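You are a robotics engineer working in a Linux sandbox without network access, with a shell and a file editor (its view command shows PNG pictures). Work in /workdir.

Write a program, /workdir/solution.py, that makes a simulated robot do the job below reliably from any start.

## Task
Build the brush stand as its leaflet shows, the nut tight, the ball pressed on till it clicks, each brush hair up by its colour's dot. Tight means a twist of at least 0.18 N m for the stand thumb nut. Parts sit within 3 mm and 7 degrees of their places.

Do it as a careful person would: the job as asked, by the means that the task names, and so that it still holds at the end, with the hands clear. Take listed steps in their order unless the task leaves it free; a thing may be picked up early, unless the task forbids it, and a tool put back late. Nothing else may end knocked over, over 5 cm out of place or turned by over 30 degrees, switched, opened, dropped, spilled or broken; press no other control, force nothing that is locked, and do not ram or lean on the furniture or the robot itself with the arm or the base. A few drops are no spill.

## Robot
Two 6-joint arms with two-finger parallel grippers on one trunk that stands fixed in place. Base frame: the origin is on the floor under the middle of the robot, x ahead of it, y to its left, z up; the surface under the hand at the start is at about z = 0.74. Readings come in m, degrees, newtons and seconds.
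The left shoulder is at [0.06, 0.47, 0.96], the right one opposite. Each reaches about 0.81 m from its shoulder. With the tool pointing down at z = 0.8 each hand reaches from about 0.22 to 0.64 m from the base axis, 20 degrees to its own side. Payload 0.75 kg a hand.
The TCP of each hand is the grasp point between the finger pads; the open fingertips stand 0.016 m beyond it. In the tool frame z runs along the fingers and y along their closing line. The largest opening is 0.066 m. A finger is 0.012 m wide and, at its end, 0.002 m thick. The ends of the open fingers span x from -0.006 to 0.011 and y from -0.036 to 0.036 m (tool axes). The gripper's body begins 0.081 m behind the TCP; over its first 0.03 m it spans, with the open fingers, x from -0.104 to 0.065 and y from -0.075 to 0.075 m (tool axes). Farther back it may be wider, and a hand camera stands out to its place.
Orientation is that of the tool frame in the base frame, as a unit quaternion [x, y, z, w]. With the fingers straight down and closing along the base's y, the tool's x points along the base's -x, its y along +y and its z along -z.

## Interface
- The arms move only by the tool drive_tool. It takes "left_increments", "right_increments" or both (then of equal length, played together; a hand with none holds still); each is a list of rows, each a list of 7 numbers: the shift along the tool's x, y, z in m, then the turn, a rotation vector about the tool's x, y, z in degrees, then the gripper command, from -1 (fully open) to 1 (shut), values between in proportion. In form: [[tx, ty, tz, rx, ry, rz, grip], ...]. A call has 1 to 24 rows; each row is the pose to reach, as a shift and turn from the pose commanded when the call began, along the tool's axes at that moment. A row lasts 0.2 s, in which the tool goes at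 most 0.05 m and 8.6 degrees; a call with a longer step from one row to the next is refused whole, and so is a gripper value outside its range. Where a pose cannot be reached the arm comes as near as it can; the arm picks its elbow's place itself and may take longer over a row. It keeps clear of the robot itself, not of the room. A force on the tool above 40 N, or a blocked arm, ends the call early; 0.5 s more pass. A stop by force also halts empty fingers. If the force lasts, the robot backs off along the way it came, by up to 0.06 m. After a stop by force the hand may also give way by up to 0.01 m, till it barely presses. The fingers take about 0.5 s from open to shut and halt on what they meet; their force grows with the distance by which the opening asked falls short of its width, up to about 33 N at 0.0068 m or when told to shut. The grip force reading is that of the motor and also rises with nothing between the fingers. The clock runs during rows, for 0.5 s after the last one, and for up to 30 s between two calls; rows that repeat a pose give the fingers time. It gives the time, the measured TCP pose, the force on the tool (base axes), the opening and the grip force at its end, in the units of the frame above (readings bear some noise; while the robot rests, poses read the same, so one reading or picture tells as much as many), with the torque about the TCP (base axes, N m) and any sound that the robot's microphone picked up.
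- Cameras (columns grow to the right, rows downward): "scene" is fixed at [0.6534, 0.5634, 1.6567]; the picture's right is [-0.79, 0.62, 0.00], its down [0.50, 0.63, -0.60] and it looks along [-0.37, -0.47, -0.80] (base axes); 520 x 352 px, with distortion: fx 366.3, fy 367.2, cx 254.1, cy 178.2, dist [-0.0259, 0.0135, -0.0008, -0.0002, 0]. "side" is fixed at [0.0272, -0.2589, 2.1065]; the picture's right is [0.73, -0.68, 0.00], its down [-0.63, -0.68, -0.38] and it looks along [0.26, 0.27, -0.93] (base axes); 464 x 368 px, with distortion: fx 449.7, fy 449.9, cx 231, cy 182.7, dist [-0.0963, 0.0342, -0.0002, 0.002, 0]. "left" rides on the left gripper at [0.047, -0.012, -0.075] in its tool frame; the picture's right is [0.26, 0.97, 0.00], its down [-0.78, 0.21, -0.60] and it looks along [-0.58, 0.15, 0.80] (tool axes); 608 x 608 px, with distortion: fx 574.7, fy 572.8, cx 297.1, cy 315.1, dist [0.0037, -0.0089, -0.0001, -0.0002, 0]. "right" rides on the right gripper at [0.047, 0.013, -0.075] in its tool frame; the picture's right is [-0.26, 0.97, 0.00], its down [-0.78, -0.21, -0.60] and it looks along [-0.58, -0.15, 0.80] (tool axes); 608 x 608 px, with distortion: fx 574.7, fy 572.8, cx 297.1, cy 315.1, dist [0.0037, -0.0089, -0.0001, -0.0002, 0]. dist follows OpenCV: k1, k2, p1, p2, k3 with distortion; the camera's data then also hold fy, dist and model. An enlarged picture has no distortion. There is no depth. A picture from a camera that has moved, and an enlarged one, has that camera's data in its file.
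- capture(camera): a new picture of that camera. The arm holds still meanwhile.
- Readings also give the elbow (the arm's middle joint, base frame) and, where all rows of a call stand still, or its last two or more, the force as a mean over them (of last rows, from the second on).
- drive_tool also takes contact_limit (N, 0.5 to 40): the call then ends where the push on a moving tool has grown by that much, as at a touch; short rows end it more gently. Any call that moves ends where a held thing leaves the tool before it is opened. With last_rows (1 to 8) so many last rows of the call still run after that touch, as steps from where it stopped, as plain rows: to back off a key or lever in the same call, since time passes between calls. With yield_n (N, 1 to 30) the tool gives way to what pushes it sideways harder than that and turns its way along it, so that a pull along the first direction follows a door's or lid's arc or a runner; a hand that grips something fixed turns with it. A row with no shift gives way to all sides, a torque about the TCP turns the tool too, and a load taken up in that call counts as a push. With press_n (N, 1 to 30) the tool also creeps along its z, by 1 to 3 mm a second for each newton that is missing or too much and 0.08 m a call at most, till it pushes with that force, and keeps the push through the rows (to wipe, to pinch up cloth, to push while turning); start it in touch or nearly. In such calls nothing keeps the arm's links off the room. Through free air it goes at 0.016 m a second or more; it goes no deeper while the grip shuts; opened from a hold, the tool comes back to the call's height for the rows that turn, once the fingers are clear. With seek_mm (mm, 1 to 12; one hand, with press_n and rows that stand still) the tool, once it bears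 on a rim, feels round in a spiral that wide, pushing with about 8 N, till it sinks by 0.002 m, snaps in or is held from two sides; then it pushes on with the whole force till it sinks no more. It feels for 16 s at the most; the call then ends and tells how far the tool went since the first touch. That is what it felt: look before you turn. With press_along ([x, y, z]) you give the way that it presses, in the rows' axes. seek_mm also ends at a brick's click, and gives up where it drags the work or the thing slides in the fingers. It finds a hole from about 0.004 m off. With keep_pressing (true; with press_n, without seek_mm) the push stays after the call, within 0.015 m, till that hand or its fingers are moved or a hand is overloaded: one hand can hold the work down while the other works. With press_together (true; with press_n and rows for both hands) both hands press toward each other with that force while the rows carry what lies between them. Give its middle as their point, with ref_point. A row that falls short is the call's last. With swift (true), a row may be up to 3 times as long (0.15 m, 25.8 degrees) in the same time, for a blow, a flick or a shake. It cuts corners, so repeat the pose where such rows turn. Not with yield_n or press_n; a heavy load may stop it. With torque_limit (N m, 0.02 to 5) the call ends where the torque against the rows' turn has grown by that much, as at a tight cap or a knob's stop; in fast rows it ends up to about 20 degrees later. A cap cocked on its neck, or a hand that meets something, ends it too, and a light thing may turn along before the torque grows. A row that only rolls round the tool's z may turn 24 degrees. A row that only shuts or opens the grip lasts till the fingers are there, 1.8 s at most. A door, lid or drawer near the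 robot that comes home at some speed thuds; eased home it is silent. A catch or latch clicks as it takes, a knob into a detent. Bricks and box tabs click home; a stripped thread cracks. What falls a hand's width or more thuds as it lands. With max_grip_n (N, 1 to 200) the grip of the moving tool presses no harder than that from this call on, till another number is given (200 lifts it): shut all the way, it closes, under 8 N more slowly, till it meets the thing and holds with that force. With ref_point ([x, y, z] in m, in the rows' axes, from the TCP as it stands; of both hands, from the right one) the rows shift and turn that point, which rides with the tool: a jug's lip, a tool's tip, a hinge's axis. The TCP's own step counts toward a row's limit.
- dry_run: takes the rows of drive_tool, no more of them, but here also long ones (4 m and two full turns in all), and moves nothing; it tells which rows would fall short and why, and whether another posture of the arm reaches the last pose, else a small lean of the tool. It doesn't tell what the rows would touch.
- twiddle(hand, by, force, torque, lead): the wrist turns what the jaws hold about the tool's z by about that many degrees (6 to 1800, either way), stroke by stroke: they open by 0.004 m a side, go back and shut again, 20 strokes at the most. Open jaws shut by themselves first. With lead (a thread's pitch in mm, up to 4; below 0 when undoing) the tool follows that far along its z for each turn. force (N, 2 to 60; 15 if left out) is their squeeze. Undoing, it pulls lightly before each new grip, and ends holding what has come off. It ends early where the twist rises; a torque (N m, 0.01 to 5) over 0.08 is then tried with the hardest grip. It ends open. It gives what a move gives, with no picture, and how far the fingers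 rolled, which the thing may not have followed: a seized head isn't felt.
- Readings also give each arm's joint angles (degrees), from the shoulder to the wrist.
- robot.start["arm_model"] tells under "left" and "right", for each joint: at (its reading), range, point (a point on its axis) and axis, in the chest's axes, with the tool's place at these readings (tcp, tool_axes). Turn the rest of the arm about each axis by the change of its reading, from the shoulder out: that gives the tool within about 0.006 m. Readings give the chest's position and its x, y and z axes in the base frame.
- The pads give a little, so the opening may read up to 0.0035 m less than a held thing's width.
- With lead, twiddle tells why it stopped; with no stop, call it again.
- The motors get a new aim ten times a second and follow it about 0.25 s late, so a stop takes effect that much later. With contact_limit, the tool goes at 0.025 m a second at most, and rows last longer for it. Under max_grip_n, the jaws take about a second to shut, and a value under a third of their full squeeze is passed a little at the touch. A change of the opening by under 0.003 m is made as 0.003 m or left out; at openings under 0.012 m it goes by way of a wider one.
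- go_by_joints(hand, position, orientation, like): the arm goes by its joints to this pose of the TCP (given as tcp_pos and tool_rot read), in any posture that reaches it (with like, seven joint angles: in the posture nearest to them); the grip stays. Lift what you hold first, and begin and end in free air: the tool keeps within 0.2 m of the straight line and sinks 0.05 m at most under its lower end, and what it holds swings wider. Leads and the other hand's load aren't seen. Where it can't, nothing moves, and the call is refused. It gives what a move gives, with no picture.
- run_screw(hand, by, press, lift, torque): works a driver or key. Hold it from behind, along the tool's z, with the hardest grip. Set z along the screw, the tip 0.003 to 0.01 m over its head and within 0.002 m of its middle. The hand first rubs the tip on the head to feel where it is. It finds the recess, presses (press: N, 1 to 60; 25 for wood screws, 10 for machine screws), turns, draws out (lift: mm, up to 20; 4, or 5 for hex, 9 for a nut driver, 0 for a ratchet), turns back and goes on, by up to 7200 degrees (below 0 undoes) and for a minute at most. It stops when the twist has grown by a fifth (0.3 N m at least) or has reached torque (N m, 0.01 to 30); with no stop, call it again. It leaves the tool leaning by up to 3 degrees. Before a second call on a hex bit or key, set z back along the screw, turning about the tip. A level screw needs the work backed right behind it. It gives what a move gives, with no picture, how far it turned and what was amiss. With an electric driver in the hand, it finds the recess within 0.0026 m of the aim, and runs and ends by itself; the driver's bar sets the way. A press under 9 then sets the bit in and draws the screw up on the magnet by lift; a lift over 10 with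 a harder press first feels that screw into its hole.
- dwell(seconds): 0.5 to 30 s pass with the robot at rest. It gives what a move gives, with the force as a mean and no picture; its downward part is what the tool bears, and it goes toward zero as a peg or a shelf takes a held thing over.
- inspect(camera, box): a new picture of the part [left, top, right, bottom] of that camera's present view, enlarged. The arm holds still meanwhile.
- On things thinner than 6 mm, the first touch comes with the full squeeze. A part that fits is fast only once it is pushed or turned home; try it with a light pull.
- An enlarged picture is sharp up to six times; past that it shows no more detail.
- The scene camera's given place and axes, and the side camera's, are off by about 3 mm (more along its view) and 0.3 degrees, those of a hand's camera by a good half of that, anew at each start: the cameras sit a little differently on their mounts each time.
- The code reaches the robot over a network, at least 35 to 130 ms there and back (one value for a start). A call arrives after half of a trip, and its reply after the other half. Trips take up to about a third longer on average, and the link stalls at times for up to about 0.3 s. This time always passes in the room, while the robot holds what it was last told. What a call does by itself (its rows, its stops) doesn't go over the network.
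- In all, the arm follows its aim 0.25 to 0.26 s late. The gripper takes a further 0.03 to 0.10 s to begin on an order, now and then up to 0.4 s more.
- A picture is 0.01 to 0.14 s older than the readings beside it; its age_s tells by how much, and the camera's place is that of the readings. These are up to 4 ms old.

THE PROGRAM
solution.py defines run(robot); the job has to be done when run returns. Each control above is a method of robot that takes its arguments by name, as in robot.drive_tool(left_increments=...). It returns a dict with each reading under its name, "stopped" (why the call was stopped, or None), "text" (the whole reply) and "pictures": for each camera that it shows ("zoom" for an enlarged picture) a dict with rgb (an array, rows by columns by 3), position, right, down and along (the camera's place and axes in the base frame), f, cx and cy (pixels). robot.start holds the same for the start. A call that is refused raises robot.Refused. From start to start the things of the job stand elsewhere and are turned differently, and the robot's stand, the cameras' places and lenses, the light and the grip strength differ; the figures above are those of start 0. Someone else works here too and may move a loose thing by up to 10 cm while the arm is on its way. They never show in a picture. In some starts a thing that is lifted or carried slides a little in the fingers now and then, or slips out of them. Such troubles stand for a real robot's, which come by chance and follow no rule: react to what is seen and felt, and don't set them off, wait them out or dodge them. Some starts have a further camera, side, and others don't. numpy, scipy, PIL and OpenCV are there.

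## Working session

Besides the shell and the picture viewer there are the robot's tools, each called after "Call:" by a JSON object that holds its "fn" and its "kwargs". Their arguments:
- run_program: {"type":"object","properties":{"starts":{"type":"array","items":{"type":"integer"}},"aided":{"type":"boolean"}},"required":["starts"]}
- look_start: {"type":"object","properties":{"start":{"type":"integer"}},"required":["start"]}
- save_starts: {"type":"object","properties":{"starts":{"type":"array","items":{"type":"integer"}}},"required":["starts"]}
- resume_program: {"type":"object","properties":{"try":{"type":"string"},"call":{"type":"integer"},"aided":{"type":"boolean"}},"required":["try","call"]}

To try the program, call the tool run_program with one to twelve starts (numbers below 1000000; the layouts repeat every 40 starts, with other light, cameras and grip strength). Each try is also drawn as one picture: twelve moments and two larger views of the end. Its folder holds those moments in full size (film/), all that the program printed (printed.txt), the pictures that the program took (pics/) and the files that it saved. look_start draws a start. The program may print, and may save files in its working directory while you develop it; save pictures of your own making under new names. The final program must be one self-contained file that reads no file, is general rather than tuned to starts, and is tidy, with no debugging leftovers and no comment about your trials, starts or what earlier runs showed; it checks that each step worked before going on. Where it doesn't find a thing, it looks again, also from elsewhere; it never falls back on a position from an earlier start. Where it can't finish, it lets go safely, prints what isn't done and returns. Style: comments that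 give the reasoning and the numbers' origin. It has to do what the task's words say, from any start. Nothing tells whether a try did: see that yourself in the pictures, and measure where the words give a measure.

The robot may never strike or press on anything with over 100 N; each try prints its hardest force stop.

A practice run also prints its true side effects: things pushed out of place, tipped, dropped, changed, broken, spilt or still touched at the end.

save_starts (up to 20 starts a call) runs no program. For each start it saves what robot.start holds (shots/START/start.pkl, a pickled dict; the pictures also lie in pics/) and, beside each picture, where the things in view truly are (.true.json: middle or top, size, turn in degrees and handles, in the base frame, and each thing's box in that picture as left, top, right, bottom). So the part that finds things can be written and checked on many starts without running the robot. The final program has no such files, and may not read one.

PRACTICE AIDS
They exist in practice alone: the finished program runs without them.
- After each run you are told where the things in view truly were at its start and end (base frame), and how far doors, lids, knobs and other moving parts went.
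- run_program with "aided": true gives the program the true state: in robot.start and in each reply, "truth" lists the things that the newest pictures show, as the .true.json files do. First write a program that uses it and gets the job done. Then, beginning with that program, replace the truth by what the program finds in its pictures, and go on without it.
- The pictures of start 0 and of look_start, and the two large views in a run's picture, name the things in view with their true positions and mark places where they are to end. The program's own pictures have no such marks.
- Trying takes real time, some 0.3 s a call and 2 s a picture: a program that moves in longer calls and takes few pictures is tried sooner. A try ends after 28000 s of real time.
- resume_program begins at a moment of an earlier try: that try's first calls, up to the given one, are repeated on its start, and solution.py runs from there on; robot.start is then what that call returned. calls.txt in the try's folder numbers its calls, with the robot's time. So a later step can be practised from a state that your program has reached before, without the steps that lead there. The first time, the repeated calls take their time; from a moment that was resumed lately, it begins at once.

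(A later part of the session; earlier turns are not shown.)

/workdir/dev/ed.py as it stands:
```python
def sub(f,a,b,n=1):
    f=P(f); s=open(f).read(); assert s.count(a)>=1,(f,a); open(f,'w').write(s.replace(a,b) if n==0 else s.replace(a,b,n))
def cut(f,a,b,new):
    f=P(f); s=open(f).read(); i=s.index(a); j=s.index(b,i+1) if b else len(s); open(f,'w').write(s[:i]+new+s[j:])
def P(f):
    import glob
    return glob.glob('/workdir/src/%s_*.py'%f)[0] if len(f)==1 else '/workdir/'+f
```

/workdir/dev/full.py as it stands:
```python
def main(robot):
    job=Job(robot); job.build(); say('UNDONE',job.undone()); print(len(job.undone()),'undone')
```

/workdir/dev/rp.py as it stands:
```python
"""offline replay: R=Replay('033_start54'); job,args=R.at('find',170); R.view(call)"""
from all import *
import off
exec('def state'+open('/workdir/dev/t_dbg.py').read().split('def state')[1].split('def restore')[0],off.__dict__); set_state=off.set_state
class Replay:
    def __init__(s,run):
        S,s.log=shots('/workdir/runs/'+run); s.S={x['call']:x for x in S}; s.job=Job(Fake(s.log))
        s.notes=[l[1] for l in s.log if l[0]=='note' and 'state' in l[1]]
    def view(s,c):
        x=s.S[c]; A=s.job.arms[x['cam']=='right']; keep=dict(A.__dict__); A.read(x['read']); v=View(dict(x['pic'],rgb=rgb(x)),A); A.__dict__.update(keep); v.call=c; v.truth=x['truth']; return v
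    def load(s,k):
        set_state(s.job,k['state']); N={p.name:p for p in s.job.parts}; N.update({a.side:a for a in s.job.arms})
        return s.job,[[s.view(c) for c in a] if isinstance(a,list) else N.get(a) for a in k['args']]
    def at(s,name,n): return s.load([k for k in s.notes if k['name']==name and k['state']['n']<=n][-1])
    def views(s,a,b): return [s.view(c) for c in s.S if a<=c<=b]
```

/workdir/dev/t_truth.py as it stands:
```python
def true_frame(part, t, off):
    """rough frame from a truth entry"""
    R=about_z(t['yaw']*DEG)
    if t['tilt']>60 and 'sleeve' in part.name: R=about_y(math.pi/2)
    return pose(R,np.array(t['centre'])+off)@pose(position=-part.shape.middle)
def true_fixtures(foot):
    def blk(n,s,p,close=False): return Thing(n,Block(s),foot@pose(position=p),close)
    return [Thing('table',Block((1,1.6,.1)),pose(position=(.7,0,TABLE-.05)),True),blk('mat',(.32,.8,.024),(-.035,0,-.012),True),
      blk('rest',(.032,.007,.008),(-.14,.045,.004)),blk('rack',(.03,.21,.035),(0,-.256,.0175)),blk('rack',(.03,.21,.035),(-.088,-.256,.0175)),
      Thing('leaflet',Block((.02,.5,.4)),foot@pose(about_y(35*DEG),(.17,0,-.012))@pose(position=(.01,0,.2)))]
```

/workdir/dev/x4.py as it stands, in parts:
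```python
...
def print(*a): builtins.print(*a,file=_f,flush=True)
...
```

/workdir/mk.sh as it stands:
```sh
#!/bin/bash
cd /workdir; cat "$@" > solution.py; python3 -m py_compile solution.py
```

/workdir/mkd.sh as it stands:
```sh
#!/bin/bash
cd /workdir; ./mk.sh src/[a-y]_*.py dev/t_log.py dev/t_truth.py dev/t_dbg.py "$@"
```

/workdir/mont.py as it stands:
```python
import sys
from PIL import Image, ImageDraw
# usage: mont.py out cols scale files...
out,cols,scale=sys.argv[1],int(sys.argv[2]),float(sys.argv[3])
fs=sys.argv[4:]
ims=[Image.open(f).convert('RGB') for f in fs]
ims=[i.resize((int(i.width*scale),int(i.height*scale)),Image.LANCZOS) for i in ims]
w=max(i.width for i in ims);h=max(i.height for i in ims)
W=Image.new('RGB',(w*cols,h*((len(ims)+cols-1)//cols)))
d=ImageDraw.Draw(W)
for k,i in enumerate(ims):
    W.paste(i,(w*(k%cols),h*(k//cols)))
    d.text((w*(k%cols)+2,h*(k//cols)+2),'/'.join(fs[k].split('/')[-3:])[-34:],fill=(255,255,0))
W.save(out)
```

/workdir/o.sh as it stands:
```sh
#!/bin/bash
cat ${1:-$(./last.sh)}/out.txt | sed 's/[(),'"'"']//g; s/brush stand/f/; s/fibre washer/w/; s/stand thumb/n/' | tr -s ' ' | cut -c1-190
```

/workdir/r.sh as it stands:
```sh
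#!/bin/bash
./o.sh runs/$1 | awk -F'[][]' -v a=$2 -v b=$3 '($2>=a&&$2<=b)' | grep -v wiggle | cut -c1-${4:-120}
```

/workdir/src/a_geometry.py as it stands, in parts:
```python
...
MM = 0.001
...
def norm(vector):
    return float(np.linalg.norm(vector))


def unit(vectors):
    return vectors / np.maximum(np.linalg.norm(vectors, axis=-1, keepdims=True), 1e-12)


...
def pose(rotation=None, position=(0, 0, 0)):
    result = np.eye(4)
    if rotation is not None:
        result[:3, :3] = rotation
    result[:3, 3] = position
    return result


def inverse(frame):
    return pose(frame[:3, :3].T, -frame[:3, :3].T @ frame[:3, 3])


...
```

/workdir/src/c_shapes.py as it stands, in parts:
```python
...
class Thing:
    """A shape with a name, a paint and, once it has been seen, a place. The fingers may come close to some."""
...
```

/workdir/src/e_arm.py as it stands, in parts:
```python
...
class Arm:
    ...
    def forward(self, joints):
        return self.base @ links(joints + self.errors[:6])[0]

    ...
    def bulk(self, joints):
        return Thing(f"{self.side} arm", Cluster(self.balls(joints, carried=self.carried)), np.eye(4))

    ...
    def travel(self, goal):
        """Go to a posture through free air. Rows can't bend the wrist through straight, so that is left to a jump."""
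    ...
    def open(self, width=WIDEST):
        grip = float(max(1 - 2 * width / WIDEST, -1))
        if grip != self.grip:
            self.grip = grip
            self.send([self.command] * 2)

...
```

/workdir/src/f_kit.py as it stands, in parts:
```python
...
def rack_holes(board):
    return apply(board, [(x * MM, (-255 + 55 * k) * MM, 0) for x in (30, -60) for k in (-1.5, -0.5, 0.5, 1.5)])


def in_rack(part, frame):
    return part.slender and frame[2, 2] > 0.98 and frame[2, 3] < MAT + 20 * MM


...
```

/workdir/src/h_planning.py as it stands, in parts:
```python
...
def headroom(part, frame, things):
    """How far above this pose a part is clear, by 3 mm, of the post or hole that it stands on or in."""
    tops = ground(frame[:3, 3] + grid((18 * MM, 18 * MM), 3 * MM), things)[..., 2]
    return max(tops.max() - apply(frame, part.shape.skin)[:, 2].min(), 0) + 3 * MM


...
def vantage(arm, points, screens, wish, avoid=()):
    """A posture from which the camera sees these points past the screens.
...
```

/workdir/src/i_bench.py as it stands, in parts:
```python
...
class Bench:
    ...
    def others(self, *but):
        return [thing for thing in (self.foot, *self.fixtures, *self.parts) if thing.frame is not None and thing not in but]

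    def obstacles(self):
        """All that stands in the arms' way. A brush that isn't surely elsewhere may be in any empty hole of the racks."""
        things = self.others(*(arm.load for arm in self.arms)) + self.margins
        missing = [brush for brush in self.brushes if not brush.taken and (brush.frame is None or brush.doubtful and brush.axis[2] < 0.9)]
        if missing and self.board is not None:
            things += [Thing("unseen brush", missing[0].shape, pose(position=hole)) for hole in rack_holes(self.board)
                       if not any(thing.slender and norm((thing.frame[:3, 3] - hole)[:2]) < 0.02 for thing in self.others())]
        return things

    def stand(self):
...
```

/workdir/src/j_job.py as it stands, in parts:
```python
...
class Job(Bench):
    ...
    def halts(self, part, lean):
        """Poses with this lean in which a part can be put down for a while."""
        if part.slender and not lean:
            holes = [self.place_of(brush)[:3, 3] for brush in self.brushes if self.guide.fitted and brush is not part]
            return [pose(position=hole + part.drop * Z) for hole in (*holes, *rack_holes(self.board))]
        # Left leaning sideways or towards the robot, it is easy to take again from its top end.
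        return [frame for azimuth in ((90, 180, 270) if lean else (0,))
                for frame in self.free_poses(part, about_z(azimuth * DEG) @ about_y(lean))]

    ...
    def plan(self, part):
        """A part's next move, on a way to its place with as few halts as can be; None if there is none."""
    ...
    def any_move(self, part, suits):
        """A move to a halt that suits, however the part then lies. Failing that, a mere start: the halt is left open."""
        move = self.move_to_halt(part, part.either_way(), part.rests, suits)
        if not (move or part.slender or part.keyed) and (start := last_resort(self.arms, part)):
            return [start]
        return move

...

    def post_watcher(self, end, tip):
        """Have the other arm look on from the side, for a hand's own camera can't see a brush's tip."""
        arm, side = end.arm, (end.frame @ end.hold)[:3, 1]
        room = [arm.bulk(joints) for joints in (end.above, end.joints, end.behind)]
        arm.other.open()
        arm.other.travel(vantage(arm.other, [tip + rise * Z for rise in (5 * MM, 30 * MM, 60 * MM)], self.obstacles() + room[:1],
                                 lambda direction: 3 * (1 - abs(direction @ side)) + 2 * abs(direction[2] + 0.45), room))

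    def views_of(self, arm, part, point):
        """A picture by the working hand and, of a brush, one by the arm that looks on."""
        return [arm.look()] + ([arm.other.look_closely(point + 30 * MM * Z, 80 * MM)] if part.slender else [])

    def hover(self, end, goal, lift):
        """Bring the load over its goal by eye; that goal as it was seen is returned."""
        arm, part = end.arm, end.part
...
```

```bash
cd /workdir && grep -h "ball" runs/049_start165/out.txt | grep -v measure | cut -c1-200 | head; grep -h "long sl" runs/047_start167/out.txt | cut -c1-200| head -5; cat dev/all.py; cat > /tmp/a.py <<'E'
from rp import *
import pickle,time,sys
L=pickle.load(open('/workdir/dev/lay.pkl','rb'))
for n,i in ((5,7),(7,3)):
    R=Replay(L[n][0])
    for nm in (('locate','fit'),('pick',)):
        job,_=R.load(dict([k for k in R.notes if k['name'] in nm][0],args=[])); p=job.stack[i]
        t=time.time(); m=job.any_move(p,lambda f:True)
        print(n,nm,p.middle,p.axis,m and [(s.arm.side,s.grip,s.strain,s.crowding) for s in m],time.time()-t,flush=True)
E
timeout 500 ./py /tmp/a.py
```

```text
[77] NO PLAN ball cpu 9
[86]  confirm ball True 0.79 lean 109 at [168, -150, 0] cpu 3
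[86] NO PLAN ball cpu 12
[829]  confirm ball True 0.85 lean 109 at [170, -151, 0] cpu 2
[829] NO PLAN ball cpu 9
[829] PLAN ball right slant 160   strain 5.5 0.4 crowd 1.3 0.9 HALT [0.363 0.145] lean 104 cpu 3
[829] PLAN LAST RESORT ball right askew 0.22 strain 3.2 crowd 6.5 cpu 6
[829] NO PLAN ball cpu 7
[829] PLAN LAST RESORT ball right askew 0.24 strain 3.8 crowd 5.5 cpu 6
[829] NO PLAN ball cpu 8
[77] NO PLAN long sleeve cpu 16
[84]  confirm long sleeve True 0.57 err [1.8, 1.7, -0.4] lean 90/T90 cpu 2
[84] PLAN LAST RESORT long sleeve right askew 0.00 strain 4.3 crowd 2.9 cpu 12
[298]  confirm long sleeve True 0.93 err [1.1, -0.5, 0.6] lean 90/T90 cpu 3
[298] PLAN long sleeve right slant 55   strain 0.1 0.3 crowd 1.9 0.0  cpu 2
import off,glob
off.load(*sorted(f[9:] for f in glob.glob('/workdir/src/[c-y]_*.py')))
from off import *
def calibrated(d):
    V,arms,log=views_of(d); e,foot=pickle.load(open(d+'/cal.pkl','rb'))
    for k in arms: arms[k].set_errors(e[k]); arms[k].mount_doubt=2*MM
    for v in V: v.relocate()
    return V,arms,log,foot
5 ('locate', 'fit') [ 0.6882 -0.0796  0.7453] [ 0.0283 -0.094   0.9952] None 7.084739923477173
5 ('pick',) [ 0.6833 -0.0825  0.7517] [ 0.7694  0.5528 -0.3202] None 10.311715126037598
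7 ('locate', 'fit') [ 0.6737 -0.1085  0.7495] [ 0.9974  0.0684 -0.0218] None 11.386364936828613
7 ('pick',) [ 0.6729 -0.1087  0.7512] [0.9981 0.0612 0.    ] [('right', Grip(slant=-124.81530900602635, floor=np.float64(-0.007451568015658777), shallow=True, roll=0.0), np.float64(4.295424477195622), np.float64(2.9052854553696235))] 8.126237630844116
```

```bash
cd /workdir && ./r.sh 052_start189 990 1260
```

```text
[990] lower True 8 calls -0.2 [ 0.3 -0.9]
[994] measure 0.97/159 err [0.4 0.1 2.4] lean 0/T180 h 1.4
[994] DONE fit black brush
[994] PLAN white brush right slant 20 strain 0.2 0.2 crowd 1.0 0.0 HALT [ 0.394 -0.116] lean 0 cpu 5
[999] measure 0.96/97 err [-0.8 0.7 -0.0] lean 0/T180 h -47.0
[1002] measure 0.91/204 err [-0.8 0.8 0.1] lean 0/T180 h -46.9
[1005] picked 8.7 [32.9]
[1011] watch 0.72/135 [ 2.5 1.1 -1.2] [-0.4 2.2 0.2] err [-1.1 0.1 0.4] lean 2/T180
[1011] hole 0.75 [-0.3 -0.6 -0. ]
[1013] home_in 1 [0.1 0.6 0.3]
[1015] watch 0.71/147 SLID [ 3.6 0.6 -1.8] [-0.2 2.2 0.1] err [-0.9 0.8 0.9] lean 2/T178
[1015] hole 0.78 [-0.3 -0.7 -0. ]
[1023] home_in 4 [-0.2 0.6 0. ]
[1025] watch 0.56/149 [ 0.2 -0.3 -0.2] [ 0.1 0.2 -0.1] err [-0.9 0.7 1.1] lean 0/T176
[1025] hole 0.77 [-0.3 -0.5 -0. ]
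[1032] lower False 7 calls 33.7 [-120.9 -243.3]
[1035] watch 0.70/138 SLID [ 3.9 -0.6 -2.1] [ 0.3 2.2 -0.1] err [-1.5 0.7 -0.4] lean 2/T177
[1035] hole 0.82 [-0.2 -0.7 -0. ]
[1039] home_in 2 [ 0.5 0.5 -1.1]
[1041] watch 0.52/144 [ 0.2 0.1 -0.2] [-0. -0.2 0. ] err [-1.9 0.8 0.2] lean 0/T175
[1041] hole 0.77 [-0.2 -0.7 -0. ]
[1048] lower False 7 calls 33.3 [-121.4 -241.8]
[1051] watch 0.81/94 [ 1.6 0.3 -1.3] [-0.2 1.5 0.1] err [-1.4 0.7 -0.1] lean 1/T177
[1051] hole 0.79 [-0.2 -0.6 -0. ]
[1055] home_in 2 [-0.6 0.3 0.5]
[1057] watch 0.54/139 [ 0.5 0.3 -0.4] [-0.1 0.5 0.1] err [-0.6 0.2 -0.4] lean 0/T175
[1057] hole 0.78 [-0.2 -0.6 -0. ]
[1064] lower False 7 calls 32.9 [-119.2 -245.2]
[1065] TROUBLE in place : the white brush sticks on its way down []
[1074] watch 0.77/137 SLID [-5.7 -2. 3. ] [ 0.9 -3.8 -0.4] err [-0.1 0.4 -1.3] lean 3/T177
[1074] hole 0.00 [-0. 0. 0.]
[1080] home_in 3 [-0.6 0.2 0.6]
[1082] watch 0.71/146 [-0.9 -0.1 0.2] [ 0. -0.3 -0. ] err [0.0 -0.4 -0.4] lean 0/T180
[1082] hole 0.00 [-0. 0. 0.]
[1089] lower False 7 calls 186.9 [-117. -353.2]
[1092] watch 0.82/137 SLID [ 1.8 0.2 -0.2] [-0. 0.3 0. ] err [-0.9 -0.7 -1.7] lean 1/T180
[1092] hole 0.00 [-0. 0. 0.]
[1098] home_in 3 [ 0.1 0.5 -0.1]
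[1100] watch 0.88/145 SLID [-1.4 0.4 0.6] [-0.2 0. 0.1] err [0.1 -0.0 -0.8] lean 0/T180
[1100] hole 0.00 [-0. 0. 0.]
[1109] lower False 9 calls 170.6 [-118.8 -350.2]
[1112] watch 0.88/138 [ 2.3 0.7 -1.3] [-0.3 1.4 0.2] err [0.4 0.4 -1.2] lean 1/T179
[1112] hole 0.00 [-0. 0. 0.]
[1116] home_in 2 [0. 0.7 0.9]
[1118] watch 0.76/143 SLID [ 1.7 0.1 -0.9] [-0.1 1.4 0. ] err [0.6 0.7 -0.9] lean 2/T180
[1118] hole 0.00 [-0. 0. 0.]
[1126] home_in 4 [ 0.3 -0.2 1.3]
[1128] watch 0.83/148 [-2.4 -0. 1.2] [ 0. -1.6 -0. ] err [0.3 1.1 -1.3] lean 2/T178
[1128] hole 0.00 [-0. 0. 0.]
[1142] home_in 7 [-0.6 0.1 -0.3]
[1144] watch 0.86/143 SLID [ 1.7 -0.5 -0.5] [ 0.2 0.1 -0.1] err [-1.1 -0.1 -2.0] lean 0/T180
[1144] hole 0.00 [-0. 0. 0.]
[1175] lower False 31 calls 31.5 [-123.2 -353.6]
[1177] TROUBLE in place : the white brush sticks on its way down []
[1186] watch 0.89/127 SLID [ 9. -0.5 -5.2] [ 0.2 5.5 -0.1] err [-1.4 0.6 -5.5] lean 5/T174
[1186] hole 1.00 [ 0.4 -1.3 0. ]
[1188] home_in 1 [ 0.1 -0.6 -0.3]
[1190] watch 0.91/137 [ 0.1 -0.6 -0.3] [ 0.3 0.1 -0.2] err [-0.6 0.2 -5.5] lean 0/T180
[1190] hole 1.00 [ 0.4 -1.3 0. ]
[1196] lower True 6 calls -1.2 [ -33.4 -300.2]
[1200] measure 0.91/191 err [-1.5 1.0 -0.2] lean 2/T178 h -47.1
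[1202] DONE recover
[1214] confirm white brush True 0.95 err [-1.0 0.6 -0.8] lean 2/T178 cpu 2
[1214] PLAN white brush right slant 30 strain 0.6 0.5 crowd 0.5 0.0 HALT [ 0.394 -0.116] lean 0 cpu 5
[1219] measure 0.86/84 err [-2.1 1.1 -0.0] lean 2/T178 h -47.0
[1222] measure 0.88/173 err [-2.1 1.1 -0.0] lean 2/T178 h -47.0
[1225] picked 8.4 [32.9]
[1230] watch 0.95/88 [-0.4 0.3 0.2] [-0.1 0.2 0. ] err [-0.8 0.4 -0.5] lean 0/T180
[1230] hole 0.82 [ 0.1 -1.1 -0. ]
[1236] home_in 3 [ 0.4 0.3 -0.3]
[1238] watch 0.71/141 [-0.3 0.1 0.1] [-0. -0.1 0. ] err [-1.0 0.4 0.4] lean 0/T180
[1238] hole 0.87 [ 0.1 -0.8 -0. ]
[1254] lower False 16 calls 4.5 [-114.8 -243.1]
```

```bash
cd /workdir && ls runs/052_start189/dbg_10[0-3]*; python mont.py /tmp/m.png 3 0.8 runs/052_start189/dbg_10{10,14,24}_watch.jpg runs/052_start189/dbg_10{11,15,25}_watch.jpg
```

```text
runs/052_start189/dbg_1002_measure.jpg
runs/052_start189/dbg_1010_watch.jpg
runs/052_start189/dbg_1011_watch.jpg
runs/052_start189/dbg_1014_watch.jpg
runs/052_start189/dbg_1015_watch.jpg
runs/052_start189/dbg_1024_watch.jpg
runs/052_start189/dbg_1025_watch.jpg
runs/052_start189/dbg_1034_watch.jpg
runs/052_start189/dbg_1035_watch.jpg
```

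View /tmp/m.png

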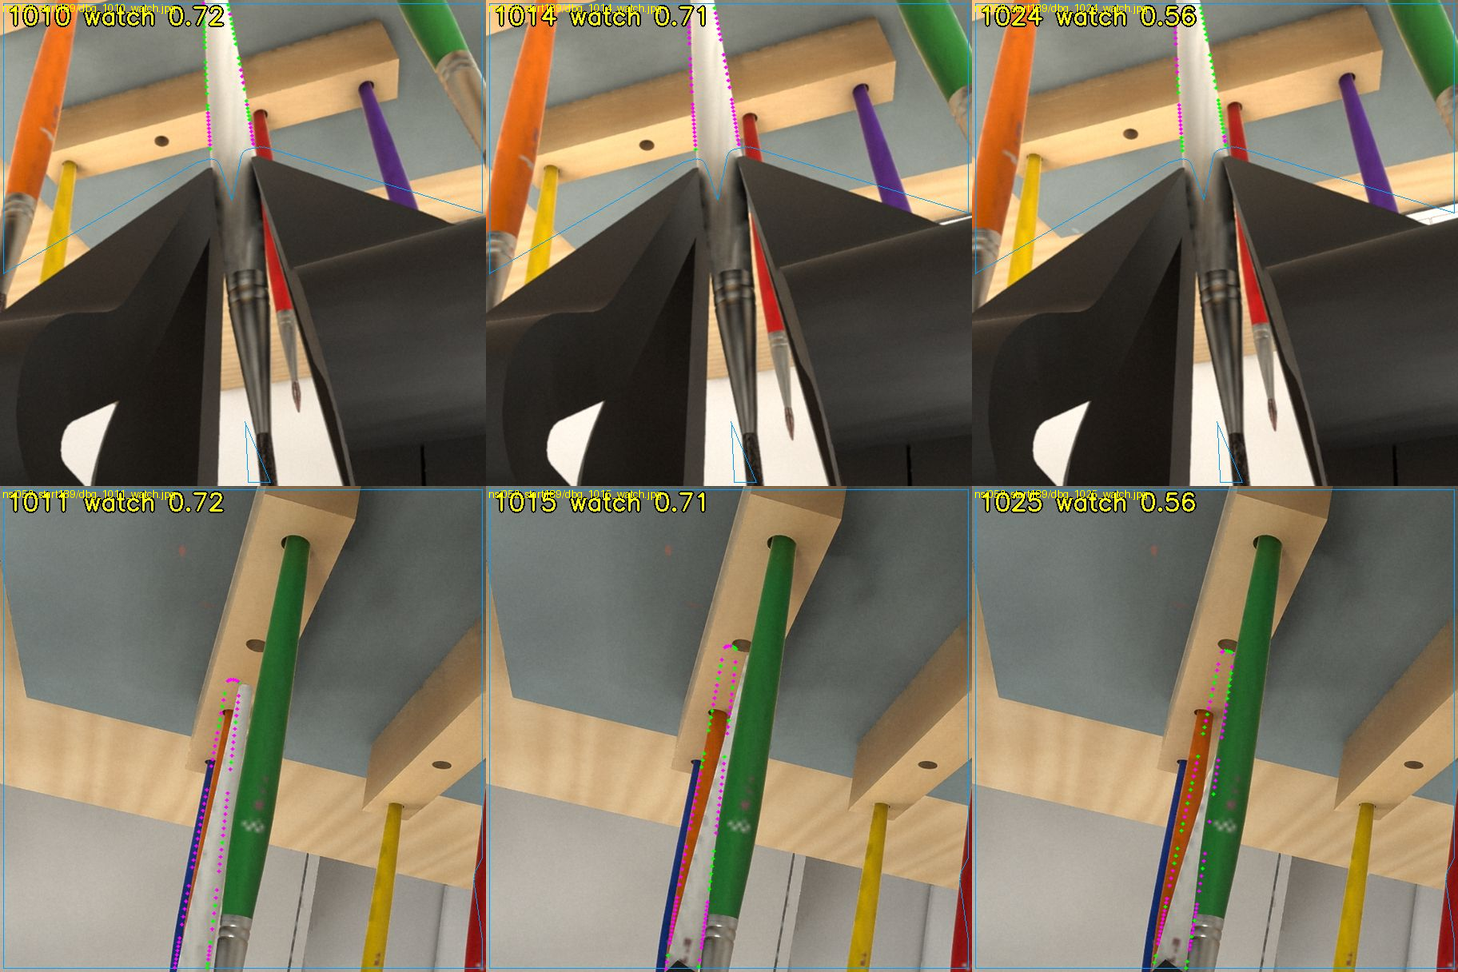

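```bash
cd /workdir && cat > /tmp/e.py <<'E'
from ed import *
cut('j','    def post_watcher(','    def views_of(','''    def post_watcher(self, end, tip):
        """Have the other arm look on from the side, for a hand's own camera can't see a brush's tip."""
        def wish(direction):
            # The edges of a brush that shows within 15 mm of it, even from behind, could be taken for its own.
            asides = abs(offsets @ unit(np.cross(direction, Z))) / (15 * MM)
            return 3 * (1 - abs(direction @ side)) + 2 * abs(direction[2] + 0.45) + np.maximum(1 - asides, 0).sum()

        arm, side = end.arm, (end.frame @ end.hold)[:3, 1]
        offsets = np.reshape([brush.middle - tip for brush in self.others(end.part) if brush.slender], (-1, 3))
        room = [arm.bulk(joints) for joints in (end.above, end.joints, end.behind)]
        arm.other.open()
        arm.other.travel(vantage(arm.other, tip + np.outer((5, 30, 60), MM * Z), self.obstacles() + room[:1], wish, room))

''')
sub('j','''            return [pose(position=hole + part.drop * Z) for hole in (*holes, *rack_holes(self.board))]
''','''            return [pose(position=hole + part.drop * Z) for hole in self.empty((*holes, *rack_holes(self.board)), part)]
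''')
sub('i','''            things += [Thing("unseen brush", missing[0].shape, pose(position=hole)) for hole in rack_holes(self.board)
                       if not any(thing.slender and norm((thing.frame[:3, 3] - hole)[:2]) < 0.02 for thing in self.others())]
        return things
''','''            things += [Thing("unseen brush", missing[0].shape, pose(position=hole)) for hole in self.empty(rack_holes(self.board))]
        return things

    def empty(self, holes, *but):
        tips = [brush.frame[:2, 3] for brush in self.others(*but) if brush.slender]
        return [hole for hole in holes if all(norm(tip - hole[:2]) > 0.02 for tip in tips)]
''')
E
./py /tmp/e.py; ./r.sh 052_start185 1228 1300;  ./r.sh 052_start185 1395 1440; python mont.py /tmp/m.png 3 0.7 runs/052_start185/dbg_1404*.jpg runs/052_start185/dbg_12[2-4]*_watch.jpg
```

```text
[1228] watch 0.67/160 [-1.2 -0.2 0.6] [ 0.3 -0.9 0. ] err [-8.1 -0.6 -1.7] lean 1/T177
[1228] hole 1.00 [ 0.5 -0.3 -0. ]
[1230] home_in 1 [ 0.3 0.4 -0.5]
[1232] watch 0.59/159 [-1.9 0. 1. ] [ 0.2 -1.1 0.1] err [-8.5 -0.3 -1.7] lean 1/T176
[1232] hole 1.00 [ 0.5 -0.3 -0. ]
[1240] home_in 4 [ 0.3 -0.6 0.1]
[1242] watch 0.54/163 [-2.2 -0.6 1. ] [ 0.3 -1.3 -0.1] err [-8.4 -1.0 -1.3] lean 1/T175
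[1242] hole 1.00 [ 0.4 -0.4 -0. ]
[1246] home_in 2 [ 0.2 -0.2 0. ]
[1253] lower False 7 calls 31.1 [-122. -211.2]
[1256] watch 0.71/144 SLID [ 7.2 0.9 -4. ] [-0.6 4.5 0.6] err [-8.2 -1.5 -0.6] lean 5/T172
[1256] hole 1.00 [ 0.4 -0.2 0. ]
[1258] home_in 1 [0.5 0.4 0.1]
[1260] watch 0.73/156 [ 0. 0.1 -0.2] [0.2 0.2 0.1] err [-8.1 -1.4 -1.9] lean 0/T176
[1260] hole 1.00 [ 0.4 -0.4 0. ]
[1276] lower False 16 calls 3.4 [-123.5 -208.9]
[1288] confirm red brush True 0.96 err [-0.1 -0.1 0.7] lean 6/T174 cpu 3
[1295] confirm red brush True 1.00 err [-0.0 -0.1 0.9] lean 6/T174 cpu 1
[1295] PLAN red brush right slant 78 strain 0.0 0.7 crowd 0.0 0.2 cpu 1
[1300] measure 0.96/83 err [0.2 -0.1 0.2] lean 6/T174 h -39.3
[1395] lower True 8 calls -1.8 [ 0.2 -0.8]
[1399] measure 0.98/187 err [0.7 0.7 -0.6] lean 0/T180 h -0.6
[1399] DONE fit orange brush
[1399] PLAN green brush right slant 55 strain 0.3 0.2 crowd 0.0 0.2 cpu 1
[1404] measure 0.67/73 err [0.3 -0.5 0.5] lean 2/T177 h -46.5
[1404] TROUBLE in approach : the green brush has been moved [0.38 0.67]
[1406] DONE recover
[1414] confirm green brush True 0.97 err [0.4 0.4 1.4] lean 3/T177 cpu 1
[1414] PLAN green brush right slant 55 strain 0.3 0.2 crowd 0.0 0.2 cpu 1
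[1417] measure 0.97/72 err [-0.4 2.9 -0.1] lean 3/T177 h -47.0
[1420] measure 0.98/150 err [-0.5 3.0 -0.0] lean 3/T177 h -46.9
[1423] picked 8.8 [21.8]
[1427] watch 0.95/124 [ 0.3 0.6 -0.6] [-0.2 -0.8 0.3] err [0.9 0.7 0.4] lean 1/T179
[1427] stand 0.60/590 [ 0.1 0.3 -0.5]
[1433] home_in 3 [ 0.2 0.5 -0.2]
[1435] watch 0.87/135 [ 0.2 0.2 -0.3] [-0.1 -0. 0.1] err [-0.2 -0.0 -0.3] lean 0/T180
[1435] stand 0.60/587 [ 0.2 0.3 -0.5]
```

View /tmp/m.png

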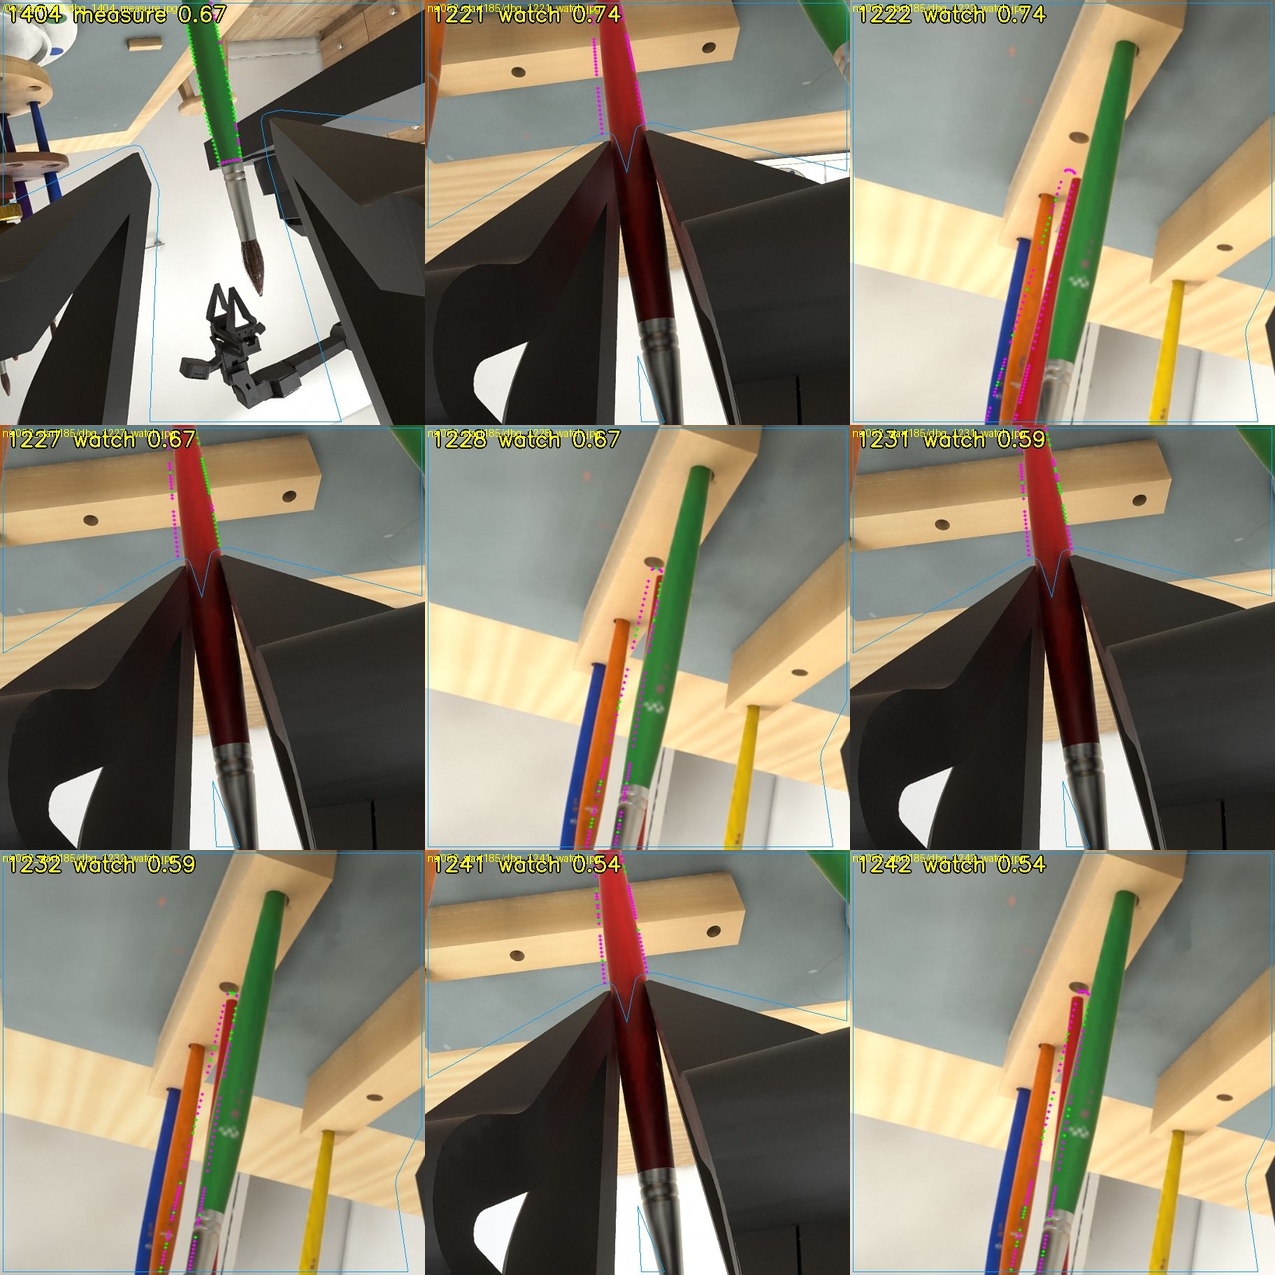

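```bash
cd /workdir && cat > /tmp/a.py <<'E'
from rp import *
for run in ('052_start189','052_start185'):
    R=Replay(run)
    for k in [k for k in R.notes if k['name']=='plan' and 'brush' in k['args'][0]][:9]:
        job,(p,)=R.load(k); m=job.plan(p)
        if not m: continue
        a,b=m; A=a.arm; A.load,A.in_hand,A.joints,A.opening=p,inverse(a.hold),b.above,.009; O=A.other
        O.open=lambda:0; O.travel=lambda j:setattr(O,'joints',j); tip=b.frame[:3,3]+headroom(p,b.frame,job.obstacles())*Z
        job.post_watcher(b,tip); eye=(O.forward(O.joints)@O.mount)[:3,3]; d=unit(tip+.03*Z-eye)
        print(k['state']['n'],p.name,'rack' if in_rack(p,b.frame) else 'home','dist %.2f side %.2f dz %.2f'%(norm(tip-eye),abs(d@(b.frame@b.hold)[:3,1]),d[2]),sorted(round(1e3*abs((q.middle-tip)@unit(np.cross(d,Z)))) for q in job.brushes if q is not p)[:3],flush=True)
E
timeout 500 ./py /tmp/a.py
```

```text
963 black brush home dist 0.37 side 0.73 dz -0.42 [21, 24, 29]
994 white brush rack dist 0.29 side 0.85 dz -0.42 [18, 21, 37]
1214 white brush rack dist 0.29 side 0.89 dz -0.42 [18, 21, 37]
1278 white brush home dist 0.37 side 0.71 dz -0.42 [21, 34, 34]
1313 purple brush home dist 0.29 side 0.88 dz -0.42 [26, 28, 57]
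1352 red brush rack dist 0.29 side 0.89 dz -0.42 [25, 82, 106]
1405 red brush home dist 0.29 side 0.74 dz -0.42 [8, 29, 35]
1443 blue brush home dist 0.19 side 0.88 dz -0.42 [18, 30, 43]
1481 orange brush home dist 0.29 side 0.83 dz -0.42 [11, 31, 43]
1044 black brush home dist 0.29 side 0.79 dz -0.42 [53, 92, 176]
1089 purple brush home dist 0.29 side 0.89 dz -0.42 [29, 29, 30]
1118 white brush rack dist 0.29 side 0.82 dz -0.42 [23, 25, 33]
1172 white brush home dist 0.19 side 0.65 dz -0.42 [15, 45, 97]
1207 red brush rack dist 0.29 side 0.88 dz -0.42 [23, 25, 33]
1295 red brush home dist 0.29 side 0.86 dz -0.42 [31, 52, 52]
1329 blue brush home dist 0.19 side 0.90 dz -0.42 [30, 34, 52]
1363 orange brush home dist 0.37 side 0.74 dz -0.42 [15, 30, 45]
```

```bash
cd /workdir && ./mkd.sh dev/full.py && df -h . | tail -1
```

```text
/dev/vda        252G  7.1G   75G   9% /
```

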